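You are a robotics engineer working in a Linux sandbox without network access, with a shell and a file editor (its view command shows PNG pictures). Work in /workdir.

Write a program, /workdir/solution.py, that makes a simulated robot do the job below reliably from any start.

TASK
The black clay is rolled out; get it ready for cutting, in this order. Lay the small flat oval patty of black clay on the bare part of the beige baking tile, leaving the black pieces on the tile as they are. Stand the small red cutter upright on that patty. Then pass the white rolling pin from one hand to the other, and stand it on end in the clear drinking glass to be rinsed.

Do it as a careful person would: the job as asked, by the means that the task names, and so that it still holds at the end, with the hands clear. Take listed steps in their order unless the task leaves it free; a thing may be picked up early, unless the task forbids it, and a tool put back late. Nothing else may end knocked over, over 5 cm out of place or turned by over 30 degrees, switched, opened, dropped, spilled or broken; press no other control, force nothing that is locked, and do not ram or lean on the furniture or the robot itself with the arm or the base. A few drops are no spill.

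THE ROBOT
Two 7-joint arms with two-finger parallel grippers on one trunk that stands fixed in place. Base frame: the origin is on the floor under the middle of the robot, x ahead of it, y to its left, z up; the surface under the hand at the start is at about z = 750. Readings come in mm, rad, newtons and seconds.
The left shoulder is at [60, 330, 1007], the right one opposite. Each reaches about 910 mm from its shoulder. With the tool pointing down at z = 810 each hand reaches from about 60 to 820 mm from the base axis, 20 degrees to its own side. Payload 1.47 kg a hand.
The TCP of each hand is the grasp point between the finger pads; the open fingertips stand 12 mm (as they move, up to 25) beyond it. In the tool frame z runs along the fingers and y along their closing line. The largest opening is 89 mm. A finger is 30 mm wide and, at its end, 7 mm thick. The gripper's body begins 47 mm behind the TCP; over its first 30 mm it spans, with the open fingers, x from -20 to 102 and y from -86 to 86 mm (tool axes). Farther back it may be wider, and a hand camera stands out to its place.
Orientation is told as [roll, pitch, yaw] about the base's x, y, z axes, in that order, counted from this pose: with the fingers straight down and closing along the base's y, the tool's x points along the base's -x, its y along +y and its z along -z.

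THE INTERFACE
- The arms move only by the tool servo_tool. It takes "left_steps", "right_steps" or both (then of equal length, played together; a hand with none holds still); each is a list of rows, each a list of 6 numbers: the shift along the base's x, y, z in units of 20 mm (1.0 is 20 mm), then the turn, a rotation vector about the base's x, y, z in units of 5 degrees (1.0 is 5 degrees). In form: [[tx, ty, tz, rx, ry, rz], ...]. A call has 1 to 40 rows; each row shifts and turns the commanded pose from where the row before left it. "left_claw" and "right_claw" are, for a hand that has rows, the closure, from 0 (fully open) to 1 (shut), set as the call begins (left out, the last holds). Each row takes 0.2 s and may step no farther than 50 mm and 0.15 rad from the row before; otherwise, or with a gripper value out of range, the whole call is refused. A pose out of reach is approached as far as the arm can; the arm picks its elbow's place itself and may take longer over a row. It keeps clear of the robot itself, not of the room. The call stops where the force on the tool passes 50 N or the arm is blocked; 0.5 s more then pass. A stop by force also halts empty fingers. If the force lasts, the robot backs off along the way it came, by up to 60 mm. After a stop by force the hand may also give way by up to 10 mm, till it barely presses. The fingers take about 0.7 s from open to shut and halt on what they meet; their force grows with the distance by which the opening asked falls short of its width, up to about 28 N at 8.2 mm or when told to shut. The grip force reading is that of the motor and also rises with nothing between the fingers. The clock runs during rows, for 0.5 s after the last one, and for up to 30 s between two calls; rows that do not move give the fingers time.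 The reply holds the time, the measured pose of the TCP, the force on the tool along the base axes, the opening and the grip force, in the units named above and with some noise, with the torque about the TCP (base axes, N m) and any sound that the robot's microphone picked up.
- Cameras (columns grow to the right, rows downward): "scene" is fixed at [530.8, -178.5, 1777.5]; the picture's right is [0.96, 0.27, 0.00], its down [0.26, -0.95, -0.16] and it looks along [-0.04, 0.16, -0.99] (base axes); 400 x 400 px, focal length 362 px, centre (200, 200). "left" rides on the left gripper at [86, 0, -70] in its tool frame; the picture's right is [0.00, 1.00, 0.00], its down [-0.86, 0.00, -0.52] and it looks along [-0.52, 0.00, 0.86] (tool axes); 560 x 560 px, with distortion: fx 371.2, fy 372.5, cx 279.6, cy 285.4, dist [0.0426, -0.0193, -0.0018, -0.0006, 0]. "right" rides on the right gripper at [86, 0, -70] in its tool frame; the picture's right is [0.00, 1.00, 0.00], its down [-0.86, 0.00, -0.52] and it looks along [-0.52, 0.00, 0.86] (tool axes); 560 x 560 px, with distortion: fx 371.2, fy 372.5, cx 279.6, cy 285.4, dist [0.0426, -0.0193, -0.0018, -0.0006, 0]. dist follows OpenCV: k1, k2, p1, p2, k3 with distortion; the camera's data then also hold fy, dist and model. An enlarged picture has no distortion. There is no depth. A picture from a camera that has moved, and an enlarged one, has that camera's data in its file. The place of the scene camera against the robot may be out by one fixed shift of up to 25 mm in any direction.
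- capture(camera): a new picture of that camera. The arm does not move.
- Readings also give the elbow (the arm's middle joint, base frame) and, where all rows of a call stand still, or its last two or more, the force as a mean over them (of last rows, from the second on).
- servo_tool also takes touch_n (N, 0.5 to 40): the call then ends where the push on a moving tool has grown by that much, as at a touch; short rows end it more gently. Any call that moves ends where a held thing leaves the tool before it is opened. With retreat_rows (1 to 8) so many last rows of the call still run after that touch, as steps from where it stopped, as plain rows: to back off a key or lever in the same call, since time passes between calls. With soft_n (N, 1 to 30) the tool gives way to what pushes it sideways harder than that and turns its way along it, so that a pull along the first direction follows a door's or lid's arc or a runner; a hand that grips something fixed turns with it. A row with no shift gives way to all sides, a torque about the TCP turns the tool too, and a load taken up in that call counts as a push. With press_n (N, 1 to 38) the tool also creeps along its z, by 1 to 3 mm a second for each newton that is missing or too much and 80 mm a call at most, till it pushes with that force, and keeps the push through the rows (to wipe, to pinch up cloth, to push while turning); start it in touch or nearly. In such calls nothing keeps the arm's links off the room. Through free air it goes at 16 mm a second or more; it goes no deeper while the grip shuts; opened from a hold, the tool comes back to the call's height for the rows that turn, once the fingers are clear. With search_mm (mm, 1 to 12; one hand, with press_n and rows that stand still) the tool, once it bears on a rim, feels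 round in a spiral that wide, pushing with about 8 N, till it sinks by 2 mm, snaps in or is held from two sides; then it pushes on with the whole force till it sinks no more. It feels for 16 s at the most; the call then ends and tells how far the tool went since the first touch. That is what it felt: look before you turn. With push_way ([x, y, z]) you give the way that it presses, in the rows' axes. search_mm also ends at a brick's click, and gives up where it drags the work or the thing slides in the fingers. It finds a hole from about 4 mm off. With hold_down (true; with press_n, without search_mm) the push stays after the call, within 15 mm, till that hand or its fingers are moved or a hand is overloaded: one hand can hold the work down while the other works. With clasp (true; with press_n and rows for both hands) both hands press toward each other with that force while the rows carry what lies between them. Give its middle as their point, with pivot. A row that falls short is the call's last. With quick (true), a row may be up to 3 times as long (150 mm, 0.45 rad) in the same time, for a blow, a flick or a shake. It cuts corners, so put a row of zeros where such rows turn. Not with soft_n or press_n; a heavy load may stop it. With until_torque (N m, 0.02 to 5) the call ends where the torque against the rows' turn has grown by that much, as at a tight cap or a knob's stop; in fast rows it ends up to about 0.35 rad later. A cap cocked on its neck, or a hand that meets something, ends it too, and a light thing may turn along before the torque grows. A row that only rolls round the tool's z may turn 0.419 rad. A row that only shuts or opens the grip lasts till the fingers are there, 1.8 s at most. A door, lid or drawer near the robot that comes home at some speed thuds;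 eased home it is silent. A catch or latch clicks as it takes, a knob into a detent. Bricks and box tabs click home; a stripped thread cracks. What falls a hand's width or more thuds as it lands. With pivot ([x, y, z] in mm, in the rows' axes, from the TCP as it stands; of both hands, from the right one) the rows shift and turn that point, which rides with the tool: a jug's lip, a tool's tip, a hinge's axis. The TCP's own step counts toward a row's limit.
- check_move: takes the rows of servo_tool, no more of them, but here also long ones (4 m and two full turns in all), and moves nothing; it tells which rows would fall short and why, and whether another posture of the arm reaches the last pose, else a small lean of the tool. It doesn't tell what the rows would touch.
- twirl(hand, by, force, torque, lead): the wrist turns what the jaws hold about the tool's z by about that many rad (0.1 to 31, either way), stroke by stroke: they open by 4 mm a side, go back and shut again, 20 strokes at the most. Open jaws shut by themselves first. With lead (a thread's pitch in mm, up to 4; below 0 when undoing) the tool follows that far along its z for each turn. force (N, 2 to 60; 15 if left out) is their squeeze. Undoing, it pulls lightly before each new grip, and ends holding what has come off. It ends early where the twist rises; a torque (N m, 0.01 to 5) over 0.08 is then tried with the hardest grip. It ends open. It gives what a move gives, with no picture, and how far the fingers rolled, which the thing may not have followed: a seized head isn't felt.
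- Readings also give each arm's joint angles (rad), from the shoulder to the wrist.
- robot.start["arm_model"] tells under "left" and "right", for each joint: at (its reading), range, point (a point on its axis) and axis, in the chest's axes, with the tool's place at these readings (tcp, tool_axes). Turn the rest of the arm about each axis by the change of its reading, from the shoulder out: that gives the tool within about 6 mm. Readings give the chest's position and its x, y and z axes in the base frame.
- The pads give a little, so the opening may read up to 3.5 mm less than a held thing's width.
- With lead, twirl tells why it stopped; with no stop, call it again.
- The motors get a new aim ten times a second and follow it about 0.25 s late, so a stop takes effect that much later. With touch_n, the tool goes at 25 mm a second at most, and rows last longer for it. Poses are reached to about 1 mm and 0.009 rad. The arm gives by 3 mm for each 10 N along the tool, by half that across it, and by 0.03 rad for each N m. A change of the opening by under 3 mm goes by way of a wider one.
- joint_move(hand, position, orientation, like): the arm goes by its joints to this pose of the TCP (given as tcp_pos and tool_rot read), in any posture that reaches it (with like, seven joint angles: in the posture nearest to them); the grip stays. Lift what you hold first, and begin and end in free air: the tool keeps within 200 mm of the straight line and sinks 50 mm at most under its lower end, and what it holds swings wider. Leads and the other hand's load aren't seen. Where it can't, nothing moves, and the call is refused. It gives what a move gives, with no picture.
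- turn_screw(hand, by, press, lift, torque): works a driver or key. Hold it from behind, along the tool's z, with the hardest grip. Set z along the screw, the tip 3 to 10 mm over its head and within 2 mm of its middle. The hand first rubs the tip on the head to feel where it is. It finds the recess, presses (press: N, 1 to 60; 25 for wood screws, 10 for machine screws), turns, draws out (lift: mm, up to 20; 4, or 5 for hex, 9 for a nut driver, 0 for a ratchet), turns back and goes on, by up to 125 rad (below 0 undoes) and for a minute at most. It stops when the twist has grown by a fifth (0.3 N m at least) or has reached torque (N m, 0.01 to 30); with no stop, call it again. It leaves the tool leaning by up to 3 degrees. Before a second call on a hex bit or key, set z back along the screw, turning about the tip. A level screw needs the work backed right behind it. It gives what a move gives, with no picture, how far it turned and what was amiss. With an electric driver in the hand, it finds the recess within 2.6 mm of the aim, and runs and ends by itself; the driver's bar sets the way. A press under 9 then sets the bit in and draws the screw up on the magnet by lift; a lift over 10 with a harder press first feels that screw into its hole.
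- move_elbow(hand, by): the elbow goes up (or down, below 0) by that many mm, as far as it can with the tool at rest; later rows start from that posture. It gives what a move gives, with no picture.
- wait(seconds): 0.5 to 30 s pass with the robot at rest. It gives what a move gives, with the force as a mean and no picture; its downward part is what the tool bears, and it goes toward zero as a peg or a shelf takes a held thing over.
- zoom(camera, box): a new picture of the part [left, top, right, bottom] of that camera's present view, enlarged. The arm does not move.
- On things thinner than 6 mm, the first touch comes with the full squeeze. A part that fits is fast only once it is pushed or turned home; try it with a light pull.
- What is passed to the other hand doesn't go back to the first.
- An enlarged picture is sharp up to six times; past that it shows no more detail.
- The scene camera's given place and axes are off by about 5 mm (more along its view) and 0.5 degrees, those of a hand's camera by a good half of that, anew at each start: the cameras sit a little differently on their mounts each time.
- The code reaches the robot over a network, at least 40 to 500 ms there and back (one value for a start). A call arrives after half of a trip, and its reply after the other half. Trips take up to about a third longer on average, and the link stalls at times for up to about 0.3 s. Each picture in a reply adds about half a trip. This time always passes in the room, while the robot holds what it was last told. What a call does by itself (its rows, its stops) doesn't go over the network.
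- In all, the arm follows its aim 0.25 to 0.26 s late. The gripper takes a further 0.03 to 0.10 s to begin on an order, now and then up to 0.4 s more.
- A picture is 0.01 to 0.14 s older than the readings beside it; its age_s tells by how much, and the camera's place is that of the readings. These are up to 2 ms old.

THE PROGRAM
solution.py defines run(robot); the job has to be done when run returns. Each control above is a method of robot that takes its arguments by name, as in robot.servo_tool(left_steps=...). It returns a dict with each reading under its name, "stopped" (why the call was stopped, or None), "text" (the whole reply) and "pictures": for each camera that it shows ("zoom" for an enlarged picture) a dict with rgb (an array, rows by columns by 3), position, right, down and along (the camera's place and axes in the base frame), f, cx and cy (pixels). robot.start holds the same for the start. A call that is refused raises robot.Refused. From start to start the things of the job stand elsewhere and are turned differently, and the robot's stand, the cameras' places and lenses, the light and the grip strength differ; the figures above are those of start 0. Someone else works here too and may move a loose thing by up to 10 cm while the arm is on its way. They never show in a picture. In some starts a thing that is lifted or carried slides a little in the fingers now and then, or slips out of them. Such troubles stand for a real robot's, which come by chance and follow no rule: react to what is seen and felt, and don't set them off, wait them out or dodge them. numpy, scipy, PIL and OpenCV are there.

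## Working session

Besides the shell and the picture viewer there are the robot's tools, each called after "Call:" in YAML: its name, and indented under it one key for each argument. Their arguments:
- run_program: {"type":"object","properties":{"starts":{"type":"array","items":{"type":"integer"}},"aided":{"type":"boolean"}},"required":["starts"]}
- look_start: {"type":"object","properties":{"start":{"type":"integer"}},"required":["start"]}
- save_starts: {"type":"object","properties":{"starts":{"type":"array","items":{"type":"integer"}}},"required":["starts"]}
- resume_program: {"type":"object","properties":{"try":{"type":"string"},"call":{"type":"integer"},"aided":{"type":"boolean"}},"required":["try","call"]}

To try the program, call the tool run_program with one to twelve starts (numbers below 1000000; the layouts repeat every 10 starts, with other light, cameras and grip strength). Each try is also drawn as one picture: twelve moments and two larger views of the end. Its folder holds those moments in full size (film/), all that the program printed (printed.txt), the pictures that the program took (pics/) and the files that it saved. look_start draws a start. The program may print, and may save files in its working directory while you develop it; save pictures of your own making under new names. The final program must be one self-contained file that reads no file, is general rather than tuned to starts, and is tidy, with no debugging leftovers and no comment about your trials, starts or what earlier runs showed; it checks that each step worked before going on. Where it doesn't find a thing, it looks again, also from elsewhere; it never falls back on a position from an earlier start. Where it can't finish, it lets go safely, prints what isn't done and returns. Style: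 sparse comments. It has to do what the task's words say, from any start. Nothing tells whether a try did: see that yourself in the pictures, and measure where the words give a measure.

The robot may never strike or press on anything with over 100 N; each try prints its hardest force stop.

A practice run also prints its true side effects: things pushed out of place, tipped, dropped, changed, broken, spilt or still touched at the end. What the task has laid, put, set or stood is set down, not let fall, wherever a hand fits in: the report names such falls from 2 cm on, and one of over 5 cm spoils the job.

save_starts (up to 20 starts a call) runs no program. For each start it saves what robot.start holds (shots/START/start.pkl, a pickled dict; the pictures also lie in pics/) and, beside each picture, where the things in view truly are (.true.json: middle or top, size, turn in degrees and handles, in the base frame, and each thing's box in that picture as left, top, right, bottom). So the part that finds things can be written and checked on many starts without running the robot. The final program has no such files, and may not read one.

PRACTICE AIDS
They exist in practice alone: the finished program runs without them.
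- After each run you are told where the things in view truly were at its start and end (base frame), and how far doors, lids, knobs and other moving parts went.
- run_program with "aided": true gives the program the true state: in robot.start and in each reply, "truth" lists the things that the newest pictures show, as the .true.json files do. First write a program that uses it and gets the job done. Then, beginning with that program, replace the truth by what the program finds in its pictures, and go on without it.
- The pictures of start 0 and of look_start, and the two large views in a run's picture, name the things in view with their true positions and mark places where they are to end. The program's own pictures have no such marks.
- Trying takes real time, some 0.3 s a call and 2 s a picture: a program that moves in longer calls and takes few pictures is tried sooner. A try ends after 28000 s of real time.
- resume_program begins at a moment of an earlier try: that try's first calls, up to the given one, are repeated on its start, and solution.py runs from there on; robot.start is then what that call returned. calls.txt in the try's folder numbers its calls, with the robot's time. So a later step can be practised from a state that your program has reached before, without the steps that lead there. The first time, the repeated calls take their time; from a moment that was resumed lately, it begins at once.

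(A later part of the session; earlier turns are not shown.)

```bash
cd /workdir && cat src/a_see.py
```

```text
"""Lay the clay patty on the tile, stand the red cutter on it, and put the rolling pin in the glass.

Lengths are in mm and angles in degrees. All places come from the two hand cameras.
"""
from collections import namedtuple

import cv2
import numpy as np
from scipy import ndimage
from scipy.optimize import least_squares
from scipy.spatial.transform import Rotation

# Sizes of the things.
TILE_HEIGHT = 6.0
PATTY_LENGTH, PATTY_WIDTH, PATTY_HEIGHT = 46.0, 22.0, 6.5
CUTTER_HEIGHT, CUTTER_RADIUS = 13.0, 6.75
PIN_LENGTH, PIN_RADIUS = 225.0, 14.0
GLASS_HEIGHT, GLASS_RADIUS, GLASS_FLOOR = 91.0, 38.5, 12.0

# The robot.
FULL_OPENING, FINGER_WIDTH = 89.0, 30.0
TOOL_DOWN = np.diag([-1.0, 1.0, -1.0])
CAMERA = np.array([86.0, 0.0, -70.0])
CAMERA_AXES = np.array([[0, 1, 0], [-0.8565, 0, -0.5162], [-0.5162, 0, 0.8565]]).T
UP = np.array([0.0, 0.0, 1.0])

Calibration = namedtuple('Calibration', 'mount table tint')
Thing = namedtuple('Thing', 'centre heading')
Patch = namedtuple('Patch', 'centre radius')
Blob = namedtuple('Blob', 'cells centre heading length width area')
Cutter = namedtuple('Cutter', 'centre axes misfit')
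Top = namedtuple('Top', 'centre axis clearness')


def turn(order, angles):
    return Rotation.from_euler(order, angles, degrees=True).as_matrix()


def tool_axes(angles):
    """Yaw 180 has the camera on the far side; a negative tilt swings the fingers toward the camera's side."""
    return turn('ZY', [angles[0], -angles[1]]) @ TOOL_DOWN


def level(heading):
    return np.array([np.cos(np.radians(heading)), np.sin(np.radians(heading)), 0.0])


def heading_of(vector):
    return float(np.degrees(np.arctan2(vector[1], vector[0])))


def at_height(point, z):
    return np.array([point[0], point[1], z], float)


def apart(a, b):
    return float(np.hypot(a[0] - b[0], a[1] - b[1]))


def skew(a, b):
    """The angle between two undirected lines."""
    return abs((a - b + 90) % 180 - 90)


def fingertip(opening):
    return float(np.interp(opening, [0, 18, 31, 44, 62, 89], [24.8, 25.3, 25.1, 23.8, 20.5, 12.5]))


def blur(image, sigma):
    return cv2.GaussianBlur(np.float32(image), (0, 0), sigma)


def disc(diameter):
    size = int(diameter) | 1
    return cv2.getStructuringElement(cv2.MORPH_ELLIPSE, (size, size))


def shade(image):
    return np.log(image.mean(-1) + 12)


def warmth(image):
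    return np.log((image[..., 0] + 12) / (image[..., 2] + 12))


def redness(image):
    r, g, b = np.moveaxis(np.log(image + 6), -1, 0)
    return (r + 0.5 * b - 1.5 * g) * ((b - g < 0.3 * (r - g) + 0.08) & (b - g > -0.22 - 0.15 * (r - g)))


# ---------------------------------------------------------------- pictures

class View:
    """A hand camera's picture."""

    def __init__(self, picture, tcp, opening, calibration):
        self.rgb = np.float32(picture['rgb'])
        self.lens = np.array([[picture['f'], 0, picture['cx'] - 0.5],
                              [0, picture.get('fy', picture['f']), picture['cy'] - 0.5], [0, 0, 1]])
        self.dist = np.array(picture.get('dist', np.zeros(5)), float)
        self.tool = Rotation.from_matrix(
            np.array([picture['right'], picture['down'], picture['along']]).T @ CAMERA_AXES.T).as_matrix()
        self.tcp, self.opening = np.array(tcp, float), opening
        self.adopt(calibration)

    def adopt(self, calibration):
        mount, self.table, self.tint = calibration
        self.pos = self.tcp + self.tool @ (CAMERA + CAMERA_AXES @ mount[:3])
        self.rot = self.tool @ CAMERA_AXES @ Rotation.from_rotvec(mount[3:]).as_matrix()

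    def project(self, points):
        c = (points - self.pos) @ self.rot
        x, y = (np.clip(c[..., i] / np.maximum(c[..., 2], 1e-3), -1.2, 1.2) for i in (0, 1))
        k1, k2, p1, p2, k3 = self.dist
        r2 = x * x + y * y
        gain = 1 + r2 * (k1 + r2 * (k2 + r2 * k3))
        bent = np.stack([x * gain + 2 * p1 * x * y + p2 * (r2 + 2 * x * x),
                         y * gain + 2 * p2 * x * y + p1 * (r2 + 2 * y * y)], -1)
        return bent * np.diag(self.lens)[:2] + self.lens[:2, 2]

    def on_plane(self, pixels, point, normal=UP):
        flat = cv2.undistortPoints(np.array(pixels, float).reshape(-1, 1, 2), self.lens, self.dist)[:, 0]
        rays = np.c_[flat, np.ones(len(flat))] @ self.rot.T
        return self.pos + rays * ((point - self.pos) @ normal / (rays @ normal))[:, None]

    def uncovered(self):
        """The pixels that the hand's own fingers leave free."""
        mask = np.zeros(self.rgb.shape[:2], np.uint8)
        mask[2:-2, 2:-2] = 1
        half, tip = self.opening / 2, fingertip(self.opening) + 2
        finger = ((half - 2, tip), (half + 11, tip), (half - 2, -40), (half + 22, -40))
        link = ((half + 3, tip - 40), (half + 22, tip - 40), (half + 32, -44), (max(half - 22, 0), -44))
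        for outline in (finger, link):
            for side in (-1, 1):
                corners = np.array([(x, side * y, z) for x in (-18, 18) for y, z in outline])
                pixels = self.project(self.tcp + corners @ self.tool.T)
                cv2.fillConvexPoly(mask, cv2.convexHull(np.int32(pixels)), 0)
        return mask

    def sample(self, points):
        """Colours at a 2-D array of points in space, and which of the points are in sight."""
        u, v = np.moveaxis(np.float32(self.project(points)), -1, 0)
        colours = cv2.remap(self.rgb, u, v, cv2.INTER_LINEAR, borderMode=cv2.BORDER_REPLICATE)
        return colours, cv2.remap(self.uncovered(), u, v, cv2.INTER_NEAREST) > 0


class Grid:
    """A level square of points. From row to row they advance along the heading."""

    def __init__(self, centre, half, step, heading=0.0):
        self.centre, self.step, self.axes = np.array(centre, float), step, np.array([level(heading), level(heading + 90)])
        self.middle = int(half / step)
        self.points = self.place(np.moveaxis(np.indices((2 * self.middle + 1,) * 2), 0, -1))

    def place(self, cells):
        return self.centre + (np.array(cells, float) - self.middle) * self.step @ self.axes

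    def peak(self, score):
        cell = np.unravel_index(np.argmax(score), score.shape)
        return self.place(cell), float(score[cell])


def table_pixels(image, seen):
    """The pixels of the commonest bright colour."""
    logs = np.log(image + 12)
    green = logs[..., 1] - (logs[..., 0] + logs[..., 2]) / 2
    light, warm = shade(image), warmth(image)
    mask = seen & (light > np.percentile(light[seen], 70) - 0.6)
    return mask & (np.abs(warm - np.median(warm[mask])) < 0.2) & (np.abs(green - np.median(green[mask])) < 0.06)


def calibrate(views, centre, height_known):
    """The camera's mount error and the table's height with which its grain coincides in all views, and its warmth."""
    state = np.r_[np.zeros(6), centre[2]]
    spread = np.array([3, 3, 3, 0.005, 0.005, 0.005, 1e-4 if height_known else 10])
    for step, sigma in [(2, 3)] * 4 + [(2, 1.5)] * 4 + [(1, 2)] * 3 + [(1, 1.2)] * 6:
        grid = Grid(at_height(centre, state[6]), 210, step)
        grains, masks, shifts = [], [], []
        for view in views:
            view.adopt(Calibration(state[:6], state[6], 0))
            image, seen = view.sample(grid.points)
            grain = blur(shade(image), sigma) - blur(shade(image), 2.5 * sigma)
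            grains.append(grain / np.sqrt(blur(grain ** 2, 4 * sigma) + 0.004 ** 2))
            masks.append(ndimage.minimum_filter(table_pixels(blur(image, sigma), seen), int(4 * sigma) + 1))
            rays = grid.points[::2, ::2] - view.pos
            moves = np.stack(np.broadcast_arrays(*view.rot.T, *[np.cross(a, rays) for a in view.rot.T], -UP), -2)
            shifts.append(moves[..., :2] - moves[..., 2:] * (rays[..., :2] / rays[..., 2:])[..., None, :])
        normal, pull = np.diag(spread ** -2.0), np.zeros(7)
        for i in range(len(views)):
            for j in range(i):
                diff = grains[i] - grains[j]
                weight = ((masks[i] & masks[j]) / (0.1 + blur(diff ** 2, 4 * sigma)) ** 2)[::2, ::2].ravel()
                slope = np.stack(np.gradient(grains[i] + grains[j]), -1)[::2, ::2] / (2 * step)
                jacobian = np.einsum('rcka,rca->rck', shifts[j] - shifts[i], slope).reshape(-1, 7)
                normal += (jacobian.T * weight) @ jacobian
                pull -= (jacobian.T * weight) @ diff[::2, ::2].ravel()
        state += np.linalg.solve(normal, pull)
    grained = masks[0] & masks[1] & (blur(grains[0] * grains[1], 5) > 0.4)
    tints = np.concatenate([warmth(view.sample(grid.points)[0])[grained & mask] for view, mask in zip(views, masks)])
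    return Calibration(state[:6], float(state[6]), float(np.median(tints)))


# ---------------------------------------------------------------- finders

def blobs(mask, seen, grid):
    """Cells, centre, heading, length, width and area of each blob that is wholly in sight."""
    labels, _ = ndimage.label(mask)
    cut = set(labels[~ndimage.binary_erosion(seen, iterations=2)].tolist())
    for label, cells in ndimage.value_indices(labels, ignore_value=0).items():
        if label not in cut and len(cells[0]) > 12:
            points = grid.place(np.transpose(cells))
            spread, axes = np.linalg.eigh(np.cov(points[:, :2].T))
            width, length = 4 * np.sqrt(np.abs(spread))
            yield Blob(cells, points.mean(0), heading_of(axes[:, 1]), length, width, len(points) * grid.step ** 2)


def find_patty(view, near, reach):
    """A black oval of the patty's size, on the table or on the tile. The cutter may be on it."""
    grid = Grid(near, reach + 40, 0.4 if reach < 60 else 0.8)
    image, seen = view.sample(grid.points)
    light, red = blur(shade(image), 0.8), redness(image) > 0.33
    size = int(30 / grid.step) | 1
    ground = cv2.morphologyEx(light, cv2.MORPH_CLOSE, np.ones((size, size), np.uint8))
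    dark = ndimage.binary_fill_holes(seen & ((light < ground - 0.55) | red))
    dark = cv2.morphologyEx(np.uint8(dark), cv2.MORPH_OPEN, disc(8 / grid.step))
    found = []
    for blob in blobs(dark, seen, grid):
        if 37 < blob.length < 56 and 16 < blob.width < 29 and blob.length > 1.5 * blob.width:
            local = (grid.points - blob.centre) @ turn('z', blob.heading)
            oval = np.hypot(2 * local[..., 0] / blob.length, 2 * local[..., 1] / blob.width)
            inside, around = (oval < 0.8) & ~red, (oval > 1.2) & (oval < 1.5) & seen
            if inside.any() and around.any():
                contrast = np.percentile(light[around], 25) - np.percentile(light[inside], 70)
                grey = np.ptp(np.log(image[inside].mean(0) + 12)) < 0.3
                if grey and contrast > 0.4 and (oval[blob.cells] < 1.05).mean() > 0.94:
                    on_tile = np.percentile(warmth(image[around]), 70) < view.tint - 0.1
                    height = view.table + TILE_HEIGHT * on_tile + 3
                    centre = view.on_plane([view.project(blob.centre)], height * UP)[0]
                    found.append((contrast - 0.04 * abs(blob.length - PATTY_LENGTH), Thing(centre, blob.heading)))
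    return max(found, key=lambda f: f[0])[1] if found else None


def find_bare_tile(view, near, reach, patty=None):
    """The widest plain pale circle that has black pieces beside it. A patty that lies in it is overlooked."""
    grid = Grid(near, reach + 80, 1.0)
    image, seen = view.sample(grid.points)
    image = cv2.medianBlur(image, 5)
    light = blur(shade(image), 1)
    plain = (np.hypot(*np.gradient(light)) < 0.025) & (warmth(blur(image, 2)) < view.tint - 0.1)
    plain &= seen & (light > np.percentile(light[seen], 80) - 0.5)
    if patty is not None:
        local = (grid.points - patty.centre) @ turn('z', patty.heading)
        plain |= np.hypot(local[..., 0] / (PATTY_LENGTH / 2 + 9), local[..., 1] / (PATTY_WIDTH / 2 + 10)) < 1
    specks, _ = ndimage.label(~plain)
    plain |= (np.bincount(specks.ravel()) < 50)[specks]
    room = ndimage.distance_transform_edt(np.pad(plain, 1))[1:-1, 1:-1]
    black = seen & (cv2.morphologyEx(light, cv2.MORPH_BLACKHAT, np.ones((21, 21), np.uint8)) > 0.6)
    room *= cv2.boxFilter(np.float32(black), -1, (151, 151), normalize=False) > 400
    spot, radius = grid.peak(blur(room, 4) * (np.linalg.norm(grid.points - near, axis=-1) <= reach))
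    return Patch(spot, radius) if radius > 30 else None


def find_red_spot(view, near, reach):
    """The red blob of the cutter's size."""
    grid = Grid(near, reach + 30, 0.6)
    image, seen = view.sample(grid.points)
    red = cv2.morphologyEx(np.uint8(redness(image) > 0.28), cv2.MORPH_CLOSE, disc(5))
    found = [b for b in blobs(ndimage.binary_fill_holes(red), seen, grid)
             if 55 < b.area < 360 and b.length < 30 and b.width > 6]
    return min(found, key=lambda b: abs(b.area - 160), default=None)


ROUND = np.array([level(a)[:2] for a in np.arange(0, 360, 7.5)])


def cutter_parts():
    """Flange, tapered tube and the two ears, each a convex set of points about the cutter's middle."""
    def rings(*pairs):
        return np.vstack([np.c_[radius * ROUND, np.full(len(ROUND), z)] for z, radius in pairs])
    ear = np.array([(x, side * y, z) for x, y in ((5.5, 1.6), (9.1, 1.1)) for side in (-1, 1) for z in (4.9, 6.5)])
    return [rings((6.5, CUTTER_RADIUS), (4.8, CUTTER_RADIUS)), rings((4.8, 5.9), (-3.8, 5.5), (-6.5, 4.5)),
            ear, ear * [-1, -1, 1]]


CUTTER_PARTS = cutter_parts()
CUTTER_POINTS = np.vstack(CUTTER_PARTS)


def red_outline(view):
    red = ndimage.binary_fill_holes(blur(np.clip(redness(blur(view.rgb, 0.6)), 0, 0.7), 1.2) > 0.37)
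    red = cv2.morphologyEx(np.uint8(red), cv2.MORPH_OPEN, np.ones((5, 5), np.uint8))
    outlines = cv2.findContours(red, cv2.RETR_EXTERNAL, cv2.CHAIN_APPROX_NONE)[0]
    best = max(outlines, key=cv2.contourArea, default=None)
    if best is None or cv2.contourArea(best) < 3000:
        return None
    return np.array(best[::max(1, len(best) // 200), 0], float)


def fit_cutter(sightings, centre, axes, spread):
    """Fit the cutter's silhouette to (view, outline) pairs. Spread: of the guess, in shift and in turn about its axes."""
    def pose(x):
        return centre + x[:3], axes @ Rotation.from_rotvec(x[3:], degrees=True).as_matrix()

    def gaps(x):
        middle, rot = pose(x)
        out = []
        for view, outline in sightings:
            reach = outline @ ROUND.T
            beyond = [(reach - (view.project(middle + part @ rot.T) @ ROUND.T).max(0)).max(1) for part in CUTTER_PARTS]
            out.append(np.min(beyond, 0) * ((centre - view.pos) @ view.rot[:, 2]) / view.lens[0, 0])
        return np.concatenate(out)

    def residuals(x):
        gap = gaps(x)
        return np.r_[gap / (1 + (gap / 0.15) ** 2) ** 0.25, 0.3 * x / spread]

    fit = least_squares(residuals, np.zeros(6), x_scale=[1, 1, 1, 10, 10, 10], max_nfev=25, ftol=1e-4)
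    return Cutter(*pose(fit.x), float(np.minimum(np.abs(gaps(fit.x)), 0.8).mean()))


def find_cutter(views, height):
    """The cutter's pose in enlarged pictures from two sides: standing, lying or upside down, with its middle near that height."""
    sightings = [(view, red_outline(view)) for view in views]
    if any(outline is None for _, outline in sightings):
        return None
    centre = views[0].on_plane([sightings[0][1].mean(0)], height * UP)[0]

    def best_of(guesses, spread):
        return min((fit_cutter(sightings, centre, turn('ZYZ', g), np.r_[10, 10, 10, spread]) for g in guesses),
                   key=lambda c: c.misfit)

    best = best_of([(0, 0, spin) for spin in range(0, 180, 30)], [3, 3, 90])
    if best.misfit > 0.22:
        lying = best_of([(h, 90, spin) for h in range(0, 360, 45) for spin in (60, 120)], [20, 20, 60])
        inverted = best_of([(0, 180, spin) for spin in range(0, 180, 45)], [3, 3, 90])
        best = min(best, lying, inverted, key=lambda c: c.misfit)
    return best if best.misfit < 0.38 else None


def follow_cutter(view, known):
    """The cutter's pose in one enlarged picture, if it is still much as it was."""
    outline = red_outline(view)
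    if outline is None:
        return None
    centre = view.on_plane([outline.mean(0)], known.centre)[0]
    seen = fit_cutter([(view, outline)], centre, known.axes, np.array([10, 10, 0.1, 3, 3, 10]))
    same = apart(seen.centre, known.centre) < 5 and seen.axes[:, 2] @ known.axes[:, 2] > 0.95
    return seen if same and seen.misfit < 0.38 else None


def find_held_cutter(view, expected):
    """The cutter's pose between the fingers. The pads mirror its red, so the outline near them is left out."""
    outline = red_outline(view)
    if outline is None:
        return None
    ahead, across, along = view.tool.T
    spots = view.on_plane(outline, expected.centre - 3.5 * along, along)
    sideways, forward = (spots - view.tcp) @ across, (spots - spots.mean(0)) @ ahead
    outline = outline[np.abs(sideways) < np.where(forward > 3, 3.2, 5.2)]
    if len(outline) < 25:
        return None
    spread = np.array([3, 3, 4, 8, 8, 30])
    best = min((fit_cutter([(view, outline)], expected.centre + shift * along, expected.axes, spread)
                for shift in (0, -3, 3)), key=lambda c: c.misfit)
    return best if best.misfit < 0.3 else None


def find_bar(view, centre, reach, headings, step):
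    """The best level white bar of the pin's size, and the length of it that shows."""
    def across(image, size, shift=0):
        return np.roll(cv2.blur(image, (int(size / step) | 1, 3)), int(round(shift / step)), 1)

    best = None
    for heading in headings:
        grid = Grid(centre, reach + PIN_LENGTH / 2 + 10, step, heading)
        image, seen = view.sample(grid.points)
        white = np.clip((view.tint - warmth(image) - 0.08) / 0.27, 0, 1) * np.clip((image.mean(2) - 45) / 30, 0, 1)
        white, seen = np.float32(white * seen), np.float32(seen)
        flank = np.maximum(*[across(white, 6, side * (PIN_RADIUS + 5)) for side in (-1, 1)])
        core = np.minimum(*[across(white, 10, side * 6) for side in (-1, 1)])
        votes = np.minimum(core - 0.75 * flank - 0.22, 0.45) / 0.45 * (across(seen, 22) > 0.99)
        votes += 0.1 * (across(white, 27) - flank)
        score = cv2.boxFilter(votes, -1, (1, int(PIN_LENGTH / step) | 1), normalize=False, borderType=cv2.BORDER_CONSTANT)
        away = np.linalg.norm(grid.points - centre, axis=-1)
        middle, shown = grid.peak(np.where(away <= reach, step * blur(score, 0.7) - 0.02 * away, -1e3))
        if best is None or shown > best[1]:
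            best = Thing(middle, heading), shown
    return best


def find_pin(view, near, reach, heading=None):
    """The lying pin. With a heading it is only followed from there, and a part of it in sight will do."""
    if heading is None:
        pin, _ = find_bar(view, near, reach, range(0, 180, 5), 3.0)
    else:
        pin, _ = find_bar(view, near, reach, heading + np.arange(-12, 13, 3), 2.0)
    pin, shown = find_bar(view, pin.centre, 10, pin.heading + np.arange(-3, 3.1, 1), 1.0)
    return pin if shown > (120 if heading is None else 60) else None


def find_pin_top(view, pivot, length, side, leans):
    """The top of a pin that rises from the pivot by about that length and may lean to the side, and its direction."""
    guesses = np.array([(shift, lean, rise) for shift in (-3, 0, 3) for lean in np.radians(leans)
                        for rise in length + np.arange(-48, 49, 1.5)])
    shift, lean, rise = guesses.T[..., None]
    axes = UP * np.cos(lean) + side * np.sin(lean)
    tops = pivot + shift * side + rise * axes
    sight = (tops - view.pos) / np.linalg.norm(tops - view.pos, axis=1, keepdims=True)
    across = np.cross(sight, axes) / np.linalg.norm(np.cross(sight, axes), axis=1, keepdims=True)
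    tops, axes, across, upward = (v[:, None] for v in (tops, axes, across, np.cross(across, sight)))
    arc, shaft = np.radians(np.linspace(25, 155, 16))[:, None], np.linspace(-62, -10, 10)[:, None]
    outward = np.cos(arc) * across + np.sin(arc) * upward
    radial = outward - (outward * axes).sum(-1, keepdims=True) * axes
    cap = tops + PIN_RADIUS / 2 * (outward - axes + radial / np.linalg.norm(radial, axis=-1, keepdims=True))

    def colours(points):
        return np.log(view.sample(points)[0] + 12)

    score = -np.minimum(np.ptp(colours(cap - 2.5 * outward), axis=-1) / 0.4, 1).mean(1) / 2
    for step in (1, 2.5):
        inner, outer = (colours(cap + d * outward).min(-1) for d in (-step, step))
        score += np.clip((inner - outer) / 0.4, -1, 1).mean(1) / 4
    for sign in (-1, 1):
        inner, outer = (colours(tops + shaft * axes + sign * (PIN_RADIUS + d) * across) for d in (-2.5, 2.5))
        score += np.minimum(np.linalg.norm(inner - outer, axis=-1) / 0.3, 1).mean(1) / 4
    score -= np.minimum(np.abs(np.diff(colours(tops + shaft * axes), axis=1)).max(-1) / 0.3, 1).mean(1)
    best = int(np.argmax(score - 0.004 * np.abs(shift[:, 0])))
    return Top(tops[best, 0], axes[best, 0], float(score[best]))


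def find_rim(view, near, reach, least=0.5):
    """The glass's rim, a thin dark ring at the height of near. Least: the share of it that has to show."""
    grid = Grid(near, reach + 55, 1.0)
    span = np.hypot(*(np.indices((101, 101)) - 50))
    rim, inner, outer = (np.float32(np.exp(-(span - GLASS_RADIUS - d) ** 2 / 2)) for d in (0, -5, 5))
    rim, inner, outer = rim / rim.sum(), inner / inner.sum(), outer / outer.sum()
    image, seen = view.sample(grid.points)
    line = cv2.morphologyEx(blur(shade(image), 0.7), cv2.MORPH_BLACKHAT, disc(9))
    seen = np.float32(ndimage.binary_erosion(seen, iterations=3))
    score = cv2.filter2D(np.minimum(line / 0.25, 1) * seen, -1, rim - (inner + outer) / 2)
    score /= np.maximum(cv2.filter2D(seen, -1, rim), 0.6)
    centre, share = grid.peak(score * (np.linalg.norm(grid.points - near, axis=-1) <= reach))
    return Patch(centre, GLASS_RADIUS) if share > least else None


def clutter(view, points):
    """For each point of the table's plane, whether something other than bare table shows there."""
    image, seen = view.sample(points)
    logs = np.log(image + 12)
    warm, green = warmth(image) - view.tint, logs[..., 1] - (logs[..., 0] + logs[..., 2]) / 2
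    odd = (warm < -0.14) | (warm > 0.35) | (np.abs(green - 0.02) > 0.09)
    return seen & (odd | (shade(image) < np.percentile(shade(view.rgb), 70) - 0.7))


def find_free_spot(view, near, radius):
    """The nearest place with that much bare table round it, or else the freest."""
    grid = Grid(at_height(near, view.table), 220, 2.0)
    taken = ndimage.binary_opening(clutter(view, grid.points), np.ones((2, 2))) | ~view.sample(grid.points)[1]
    room = grid.step * ndimage.distance_transform_edt(np.pad(~taken, 1))[1:-1, 1:-1]
    return grid.peak(np.minimum(room, radius) - 0.05 * np.linalg.norm(grid.points - grid.centre, axis=-1))[0]


def finger_room(view, point, yaw, opening):
    """The area of other things under the two fingers of a hand that comes down on that point of the table."""
    along, across = np.meshgrid(np.arange(-17, 17.1), np.r_[np.arange(0, 12), -np.arange(0, 12) - 0.01])
    across += np.copysign(opening / 2 - 0.5, across)
    return int(clutter(view, point + along[..., None] * level(yaw) + across[..., None] * level(yaw + 90)).sum())
```

```bash
cd /workdir && sed -n 1,420p src/b_do.py
```

```text
# ---------------------------------------------------------------- hands

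class Mishap(Exception):
    """A step went wrong; a new look and a new try may put it right."""


class Hand:
    def __init__(self, robot, side):
        self.robot, self.side = robot, side
        self.model = {key: np.array(value, float) for key, value in robot.start['arm_model'][side].items()}
        self.chest, self.chest_axes = np.array(robot.start['chest position']), np.array(robot.start['chest axes']).T
        self.shoulder = self.chest + self.chest_axes @ self.model['point'][0]
        self.calibration = Calibration(np.zeros(6), 750.0, 0.0)
        self.source = None  # where what the hand holds can be put back
        self.read(robot.start)
        self.adopt_pose()

    def read(self, reply):
        self.pos, self.opening = np.array(reply[self.side + '_tcp_pos']), reply[self.side + '_opening']
        self.rot = Rotation.from_euler('xyz', reply[self.side + '_tool_rot']).as_matrix() @ TOOL_DOWN
        self.holds = reply[self.side + '_gripper_force'] > 0.8 and self.opening > 5
        return reply['stopped']

    def adopt_pose(self):
        m = self.rot @ TOOL_DOWN
        self.aim, self.aim_axes = self.pos, self.rot
        self.angles = np.array([np.degrees(np.arctan2(-m[0, 1], m[1, 1])) % 360, np.degrees(np.arctan2(m[2, 0], m[2, 2]))])

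    def bearing(self, point):
        return heading_of(point - self.shoulder)

    def posture(self, point, angles):
        """Joint angles for a pose that keep the upper arm straight ahead, so that the elbow never swings outward."""
        model, goal = self.model, tool_axes(angles)
        guess = np.array([0, 0.2, np.radians(self.bearing(point)), 1.8, 0, 1.0,
                          np.radians(self.bearing(point) + 180 - angles[0])])

        def error(joints):
            shift, rot = self.chest, self.chest_axes
            steps = Rotation.from_rotvec(model['axis'] * (joints - model['at'])[:, None]).as_matrix()
            for pivot, step in zip(model['point'], steps):
                shift, rot = shift + rot @ (pivot - step @ pivot), rot @ step
            twist = Rotation.from_matrix(rot @ model['tool_axes'].T @ goal.T).as_rotvec()
            return np.r_[shift + rot @ model['tcp'] - point, 200 * twist, 10 * joints[0], 0.5 * (joints - guess)]

        low, high = model['range'].T
        return least_squares(error, np.clip(guess, low + 0.05, high - 0.05), bounds=(low + 0.02, high - 0.02)).x

    def travel(self, point, angles):
        """Go through free air by the joints."""
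        point, angles = np.array(point, float), np.array(angles, float)
        orientation = Rotation.from_matrix(tool_axes(angles) @ TOOL_DOWN).as_euler('xyz')
        try:
            stop = self.read(self.robot.joint_move(hand=self.side, position=point.tolist(), orientation=orientation.tolist(),
                                                   like=self.posture(point, angles).tolist()))
        except self.robot.Refused:
            self.move(point, angles)
            return
        self.aim, self.angles, self.aim_axes = point, angles, tool_axes(angles)
        if stop:
            self.adopt_pose()
            raise Mishap(stop)

    def move(self, point, angles=None, step=30.0, opening=None, touch=None, rest=0):
        """Go in a straight line, by step mm a row. With touch (N), tell whether a touch ended the move."""
        point = np.array(point, float)
        angles = self.angles if angles is None else np.array(angles, float)
        count = max(1, np.linalg.norm(point - self.aim) / step, np.linalg.norm(angles - self.angles) / 7)
        count = min(int(np.ceil(count)), 40 - rest)
        rows, axes = [], self.aim_axes
        for i in range(1, count + 1):
            last, axes = axes, tool_axes(self.angles + (angles - self.angles) * i / count)
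            twist = Rotation.from_matrix(axes @ last.T).as_rotvec(degrees=True)
            rows.append(np.r_[(point - self.aim) / count / 20, twist / 5].tolist())
        orders = {self.side + '_steps': rows + [[0.0] * 6] * rest}
        if opening is not None:
            orders[self.side + '_claw'] = 1 - opening / FULL_OPENING
        if touch is not None:
            orders['touch_n'] = touch
        stop = self.read(self.robot.servo_tool(**orders))
        self.aim, self.angles, self.aim_axes = point, angles, axes
        if stop:
            self.adopt_pose()
            expected = (touch is not None and 'as much as' in stop) or (opening is not None and 'left the tool' in stop)
            if not expected:
                raise Mishap(stop)
        return bool(stop)

    def shift(self, by, **how):
        return self.move(self.aim + by, **how)

    def home_in(self, point):
        """Take out what a move has left over."""
        for gain in (1, 0.6, 0.6, 0.5):
            self.shift(gain * (point - self.pos), step=4, rest=3)
            if np.linalg.norm(point - self.pos) < 0.65:
                break

    def grip(self, opening):
        self.move(self.aim, opening=opening, rest=2)

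    def pinch(self, width):
        """Close in small steps till the fingers bear on something: soft clay flows under a firmer grip."""
        for opening in width - np.arange(0, 9, 0.8):
            held = self.holds
            self.grip(opening)
            if held and self.holds:
                break

    def check_hold(self, name):
        if not self.holds:
            raise Mishap(f'the {name} is not between the fingers')

    def rise_to(self, z):
        if self.pos[2] < z - 2:
            self.move(at_height(self.aim, z), step=15)

    def picture(self, reply, name):
        return View(reply['pictures'][name], self.pos, self.opening, self.calibration)

    def look(self):
        self.read(self.robot.wait(seconds=0.5))
        return self.picture(self.robot.capture(camera=self.side), self.side)

    def zoom(self, point):
        """The sharpest enlargement round a point."""
        self.read(self.robot.wait(seconds=0.5))
        whole = self.robot.start['pictures'][self.side]
        c = ((point - self.pos) @ self.rot - CAMERA) @ CAMERA_AXES - self.calibration.mount[:3]
        size = whole['rgb'].shape[0]
        half = size // 12 + 1
        u, v = np.clip(c[:2] / c[2] * whole['f'] + [whole['cx'], whole['cy']], half, size - half).astype(int).tolist()
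        return self.picture(self.robot.zoom(camera=self.side, box=[u - half, v - half, u + half, v + half]), 'zoom')

    def face(self, point, angles, distance, high=0.2):
        """Bring a point into the camera's picture, high enough above its middle to be clear of the fingers."""
        self.travel(point - tool_axes(angles) @ (CAMERA + CAMERA_AXES @ [0, -high * distance, distance]), angles)

    def view_of(self, *where):
        self.face(*where)
        return self.look()


def hand_yaw(heading):
    """The yaw along a line that keeps the camera on the far side."""
    return (heading - 85) % 180 + 85


# ---------------------------------------------------------------- the job

class Job:
    # Where each hand looks first: (x, y), (yaw, tilt), distance.
    RIGHT_SURVEY = [((520, -220), (180, -15), 430), ((520, -210), (250, -22), 330), ((570, -200), (180, -36), 300),
                    ((520, -220), (110, -5), 320), ((520, -210), (170, 0), 280)]
    LEFT_SURVEY = [((720, 200), (150, -35), 420), ((690, 350), (180, -22), 450), ((690, 150), (230, -20), 420),
                   ((700, 150), (180, -20), 330)]
    RIGHT_REST, LEFT_REST = (470, -230, 1050), (480, 250, 1100)
    HANDOVER = np.array([566.0, 11.0])
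    GIVER, TAKER = (60, 90), (150, -33)
    GRIP_BELOW_TOP = 26.0

    def __init__(self, robot):
        self.robot, self.right, self.left = robot, Hand(robot, 'right'), Hand(robot, 'left')
        self.table = 750.0
        self.places, self.patty = {}, None
        self.done = set()  # what the hands have carried out; the cameras confirm it
        self.hanging = None  # while the left hand holds the pin upright: its tilt, and the pin's foot in its axes

    def above(self, point, height):
        return at_height(point, self.table + height)

    # ---- finding things

    def survey(self):
        self.left.travel(self.LEFT_REST, (180, 0))
        self.right.travel(self.RIGHT_REST, (180, 0))
        views = self.calibrated_views(self.right, self.RIGHT_SURVEY)
        self.remember('tile', views, lambda v, near: find_bare_tile(v, self.above(near, TILE_HEIGHT), 260))
        self.remember('patty', views, lambda v, near: find_patty(v, self.above(near, 3), 320))
        self.remember('cutter', views, lambda v, near: find_red_spot(v, self.above(near, 9), 320))
        self.remember('pin', views, lambda v, near: find_pin(v, self.above(near, PIN_RADIUS), 260))
        views = self.calibrated_views(self.left, self.LEFT_SURVEY)
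        self.remember('glass', views, lambda v, near: find_rim(v, self.above(near, GLASS_HEIGHT), 300))
        self.left.travel(self.LEFT_REST, (180, 0))

    def calibrated_views(self, hand, plan):
        views = [hand.view_of(self.above(point, 0), angles, distance, 0) for point, angles, distance in plan]
        found = calibrate(views, self.above(plan[0][0], 0), height_known=hand is self.left)
        if not (np.abs(found.mount[:3]).max() < 15 and np.abs(found.mount[3:]).max() < 0.03 and np.isfinite(found.tint)):
            raise Mishap('the pictures of the table do not fit together')
        hand.calibration, self.table = found, found.table
        for view in views:
            view.adopt(found)
        return views

    def remember(self, name, views, find):
        """Keep the place on which most views agree, or else the middle of the first view as a start for the search."""
        middle = views[0].on_plane([views[0].lens[:2, 2]], self.table * UP)[0]
        found = [thing.centre for thing in (find(view, middle) for view in views) if thing is not None]
        self.places[name] = max(found or [middle], key=lambda p: sum(apart(p, q) < 15 for q in found))

    def search(self, hand, name, height, find, distance):
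        """Look at a thing's last place, then from other sides and farther off, then round about."""
        last = self.places[name]
        stands = [((0, 0), (180, -5), distance), ((0, 0), (225, -5), distance + 80), ((0, 40), (150, -5), distance + 140)]
        stands += [(offset, (180, -10), distance + 100) for offset in ((0, 180), (180, 0), (180, 200), (0, -180), (-150, 0))]
        for offset, angles, far in stands:
            target = self.above(last[:2] + offset, height)
            target[:2] = np.clip(target[:2], (400, -310), (800, 150) if hand is self.right else (850, 400))
            view = hand.view_of(target, angles, far)
            thing = find(view, target, 0.7 * far)
            if thing is not None:
                self.places[name] = thing.centre
                return thing, view
        raise Mishap(f'the {name} was not found')

    def best_grasp(self, view, centre, choices):
        """Of (yaw, the thing's place along the tool's x, opening, cost), the one with the least under the fingers."""
        def price(choice):
            yaw, shift, opening, cost = choice
            return cost + finger_room(view, self.above(centre + shift * level(yaw), 4), yaw, opening)
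        return min(choices, key=price)[:3]

    # ---- the patty

    def lay_patty(self):
        hand = self.right
        patty, view = self.search(hand, 'patty', 3, find_patty, 250)
        spot = self.search(hand, 'tile', TILE_HEIGHT, lambda *where: find_bare_tile(*where, patty), 280)[0].centre
        yaw, shift, width = self.pick_patty(patty, view)
        hand.move(self.above(spot + 50 * level(yaw), 64), step=15)
        if find_bare_tile(hand.look(), spot, 8) is None:
            raise Mishap('the tile is not where it was')
        hand.move(self.above(spot + shift * level(yaw), 45), step=12)
        hand.shift((spot[2] + fingertip(width) + 0.9 - hand.pos[2]) * UP, step=1.2, touch=2.5, rest=2)
        hand.check_hold('patty')
        self.release(hand, width + 8)
        self.places['patty'] = spot
        self.done.add('patty')

    def pick_patty(self, patty, view):
        hand, yaw = self.right, hand_yaw(patty.heading)
        choices = [(yaw, shift, opening, 8 * abs(shift) + 25 * (31 - opening)) for shift in (0, -6, 6) for opening in (31, 28)]
        choices.append((hand_yaw(yaw + 90), 0, 55, 450))
        yaw, shift, opening = self.best_grasp(view, patty.centre, choices)
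        width = PATTY_LENGTH if opening > PATTY_LENGTH else PATTY_WIDTH
        hand.travel(self.above(patty.centre, 95), (yaw, 0))
        hand.grip(opening)
        if hand.move(patty.centre + shift * level(yaw) + (fingertip(opening) + 26) * UP, step=10, touch=3):
            raise Mishap('something is in the way of the fingers')
        seen = find_patty(hand.look(), patty.centre, 25)
        if seen is None or apart(seen.centre, patty.centre) > 8 or skew(seen.heading, patty.heading) > 12:
            raise Mishap('the patty is not where it was')
        low = seen.centre[2] - 3 + fingertip(width) + 0.7
        hand.home_in(at_height(seen.centre + shift * level(yaw), low + 14))
        if hand.shift((low - hand.pos[2]) * UP, step=1.2, touch=2.5, rest=2):
            hand.shift(0.7 * UP)
        if hand.pos[2] > low + 4.5:
            raise Mishap('something is in the way of the fingers')
        hand.source = hand.pos, hand.angles
        self.done -= {'patty', 'cutter'}
        hand.pinch(width + 0.3)
        hand.move(self.above(hand.aim, 60), step=8)
        hand.check_hold('patty')
        return yaw, shift, width

    def release(self, hand, opening):
        hand.grip(opening)
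        hand.source = None
        hand.shift(20 * UP, step=5)
        hand.rise_to(self.table + 85)
        hand.grip(FULL_OPENING)

    def patty_on_tile(self):
        hand, spot = self.right, self.above(self.places['tile'], TILE_HEIGHT)
        for angles, distance in (((180, -5), 260), ((150, -10), 320)):
            view = hand.view_of(spot, angles, distance)
            patty = find_patty(view, spot + 3 * UP, 55)
            patch = patty and find_bare_tile(view, spot, 30, patty)
            if patch and apart(patty.centre, patch.centre) + PATTY_LENGTH / 2 + 2 < patch.radius:
                self.places['patty'], self.patty = patty.centre, patty
                return True
        return False

    # ---- the cutter

    def measure_cutter(self, near):
        views = []
        for yaw in (225, 135):
            self.right.face(near, (yaw, -3), 185, 0)
            views.append(self.right.zoom(near))
        return find_cutter(views, near[2])

    def stand_cutter(self):
        hand = self.right
        spot, view = self.search(hand, 'cutter', 9, find_red_spot, 250)
        cutter = self.measure_cutter(spot.centre)
        if cutter is None:
            raise Mishap('the cutter could not be made out')
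        if cutter.axes[2, 2] < 0.85:
            self.turn_cutter(cutter, view)
            return
        ears = heading_of(cutter.axes[:, 0])
        choices = [(hand_yaw(ears + off), shift, opening,
                    abs(off) + 6 * abs(shift - 4) + 20 * (24 - opening) + 0.3 * abs(hand_yaw(ears + off) - 170))
                   for off in (0, -10, 10, -20, 20, -28, 28) for shift in (8, 4, -1, -6) for opening in (24, 20)]
        yaw, shift, opening = self.best_grasp(view, cutter.centre, choices)
        self.set_cutter(self.pick_cutter(cutter, (yaw, 0), shift, opening, 2.6))

    def pick_cutter(self, cutter, angles, shift, opening, gap):
        """Grip it with its flange at shift along the tool's x and the fingertips a gap over its ground.

        Gives its pose in the tool's axes.
        """
        hand, axes = self.right, tool_axes(angles)
        depth = -(CUTTER_POINTS @ cutter.axes[2]).min()
        ground = cutter.centre[2] - depth - self.table
        ground = min((0, TILE_HEIGHT, TILE_HEIGHT + PATTY_HEIGHT, ground + 2.2), key=lambda h: abs(h - ground))
        cutter = cutter._replace(centre=self.above(cutter.centre, ground + depth))
        height = self.table + ground + gap + np.abs(axes[2]) @ [FINGER_WIDTH / 2, 0, fingertip(13)]

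        def grasp():
            point = cutter.centre + (CUTTER_HEIGHT / 2 - 1) * cutter.axes[:, 2] - shift * axes[:, 0]
            return point + axes[:, 2] * (height - point[2]) / axes[2, 2]

        hand.travel(self.above(grasp(), 90), angles)
        hand.grip(opening)
        if hand.move(grasp() + 18 * UP, step=10, touch=2.5):
            raise Mishap('something is in the way of the fingers')
        cutter = follow_cutter(hand.zoom(cutter.centre), cutter)
        if cutter is None:
            raise Mishap('the cutter is not where it was')
        hand.shift(grasp() + 14 * UP - hand.pos)
        if hand.shift((height + 1.5 - hand.pos[2]) * UP, step=2, touch=2.5):
            raise Mishap('something is in the way of the fingers')
        hand.home_in(grasp())
        hand.grip(2 * CUTTER_RADIUS + 3)
        hand.source = hand.pos, hand.angles
        self.done.discard('cutter')
        hand.grip(8.5)
        held = Cutter((cutter.centre - hand.pos) @ hand.rot * [1, 0, 1], hand.rot.T @ cutter.axes, 0)
        hand.move(self.above(hand.aim, 60), step=6)
        hand.check_hold('cutter')
        return held

    def turn_cutter(self, cutter, view):
        """Tip a fallen cutter past its balance on a free spot: from its side it comes to stand, from its head to lie."""
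        hand, angles = self.right, (180, -56)
        spot = find_free_spot(view, cutter.centre, 30)
        lying = cutter.axes[2, 2] > -0.6
        yaw = heading_of(-cutter.axes[:, 2]) % 360 if lying else hand_yaw(heading_of(cutter.axes[:, 0]))
        held = self.pick_cutter(cutter, (yaw, 10), -7, 24, 0.8)
        points = (held.centre + CUTTER_POINTS @ held.axes.T) @ tool_axes(angles).T
        goal = spot - points[np.argmin(points[:, 2])]
        hand.move(self.above(spot, 70), (angles[0], 0), step=15)
        hand.travel(goal + 45 * UP, angles)
        hand.move(goal + 8 * UP, step=8)
        hand.shift((goal[2] - 1.5 - hand.pos[2]) * UP, step=0.8, touch=1.5)
        self.release(hand, 30)
        self.places['cutter'] = spot

    def cutter_in_hand(self, held):
        """Look whether the cutter has slid in the fingers; small differences are the camera's."""
        hand = self.right
        view = hand.zoom(hand.pos + hand.rot @ held.centre)
        hand.check_hold('cutter')
        seen = find_held_cutter(view, Cutter(view.tcp + view.tool @ held.centre, view.tool @ held.axes, 0))
        if seen is None:
            raise Mishap('the cutter sits askew in the fingers')
        centre, axes = (seen.centre - view.tcp) @ view.tool * [1, 0, 1], view.tool.T @ seen.axes
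        change = centre - held.centre
        sight = (held.centre - CAMERA) / np.linalg.norm(held.centre - CAMERA)
        slid = np.linalg.norm(np.cross(change, sight)) > 0.6 or abs(change @ sight) > 2 or abs(axes[0, 2]) > 0.1
        return Cutter(centre, axes, 0) if slid else held

    def set_cutter(self, held):
        """Let the cutter go a hair above the patty: soft clay slides away from under anything that presses on it."""
        hand, patty = self.right, self.patty
        yaw = hand_yaw(patty.heading)
        hand.move(self.above(patty.centre + 30 * level(yaw), 66), (yaw, 0), step=15)
        patty = find_patty(hand.look(), patty.centre, 30)
        if patty is None:
            raise Mishap('the patty is not where it was')
        top = self.above(patty.centre, TILE_HEIGHT + PATTY_HEIGHT)
        for gap, step in ((16, 10), (5, 4), (1.7, 2)):
            held = self.cutter_in_hand(held)
            lean = np.degrees(np.arctan2(held.axes[0, 2], -held.axes[2, 2]))
            tilt = np.clip(lean, -20, 20) if abs(lean) > 5 else 0.0
            angles = (hand_yaw(patty.heading) if skew(patty.heading, yaw) > 12 else yaw, tilt)
            goal = top + (gap + CUTTER_HEIGHT / 2) * UP - tool_axes(angles) @ held.centre
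            if gap > 2:
                hand.move(goal + hand.aim - hand.pos, angles, step=step, rest=2)
        hand.home_in(goal + 1.2 * UP)
        hand.move(at_height(hand.aim, hand.aim[2] + goal[2] - hand.pos[2]), angles, rest=3)
        self.release(hand, 21)
        self.places['cutter'] = top
        self.done.add('cutter')

    def cutter_on_patty(self):
        top = self.above(self.patty.centre, TILE_HEIGHT + PATTY_HEIGHT)
        spot = find_red_spot(self.right.look(), top + 9 * UP, 30)
        if spot is None or apart(spot.centre, top) > 25:
            return False
        cutter = self.measure_cutter(spot.centre)
        if cutter is None:
            return False
        along, across, height = (cutter.centre - top) @ turn('z', self.patty.heading)
        return cutter.axes[2, 2] > 0.975 and abs(height - CUTTER_HEIGHT / 2) < 3 and np.hypot(along / 14, across / 5) < 1

    # ---- the rolling pin

    def pick_pin(self, hand, shifts):
        """Take the lying pin with its middle at one of these shifts along the tool's x. Gives that middle in the tool's axes."""
        pin, view = self.search(hand, 'pin', PIN_RADIUS, find_pin, 340)
        yaw = hand_yaw(pin.heading)
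        choices = [(yaw, shift, opening, 6 * abs(shift - shifts[0]) + 15 * (46 - opening))
                   for shift in shifts for opening in (46, 40)]
        yaw, shift, opening = self.best_grasp(view, pin.centre, choices)
```

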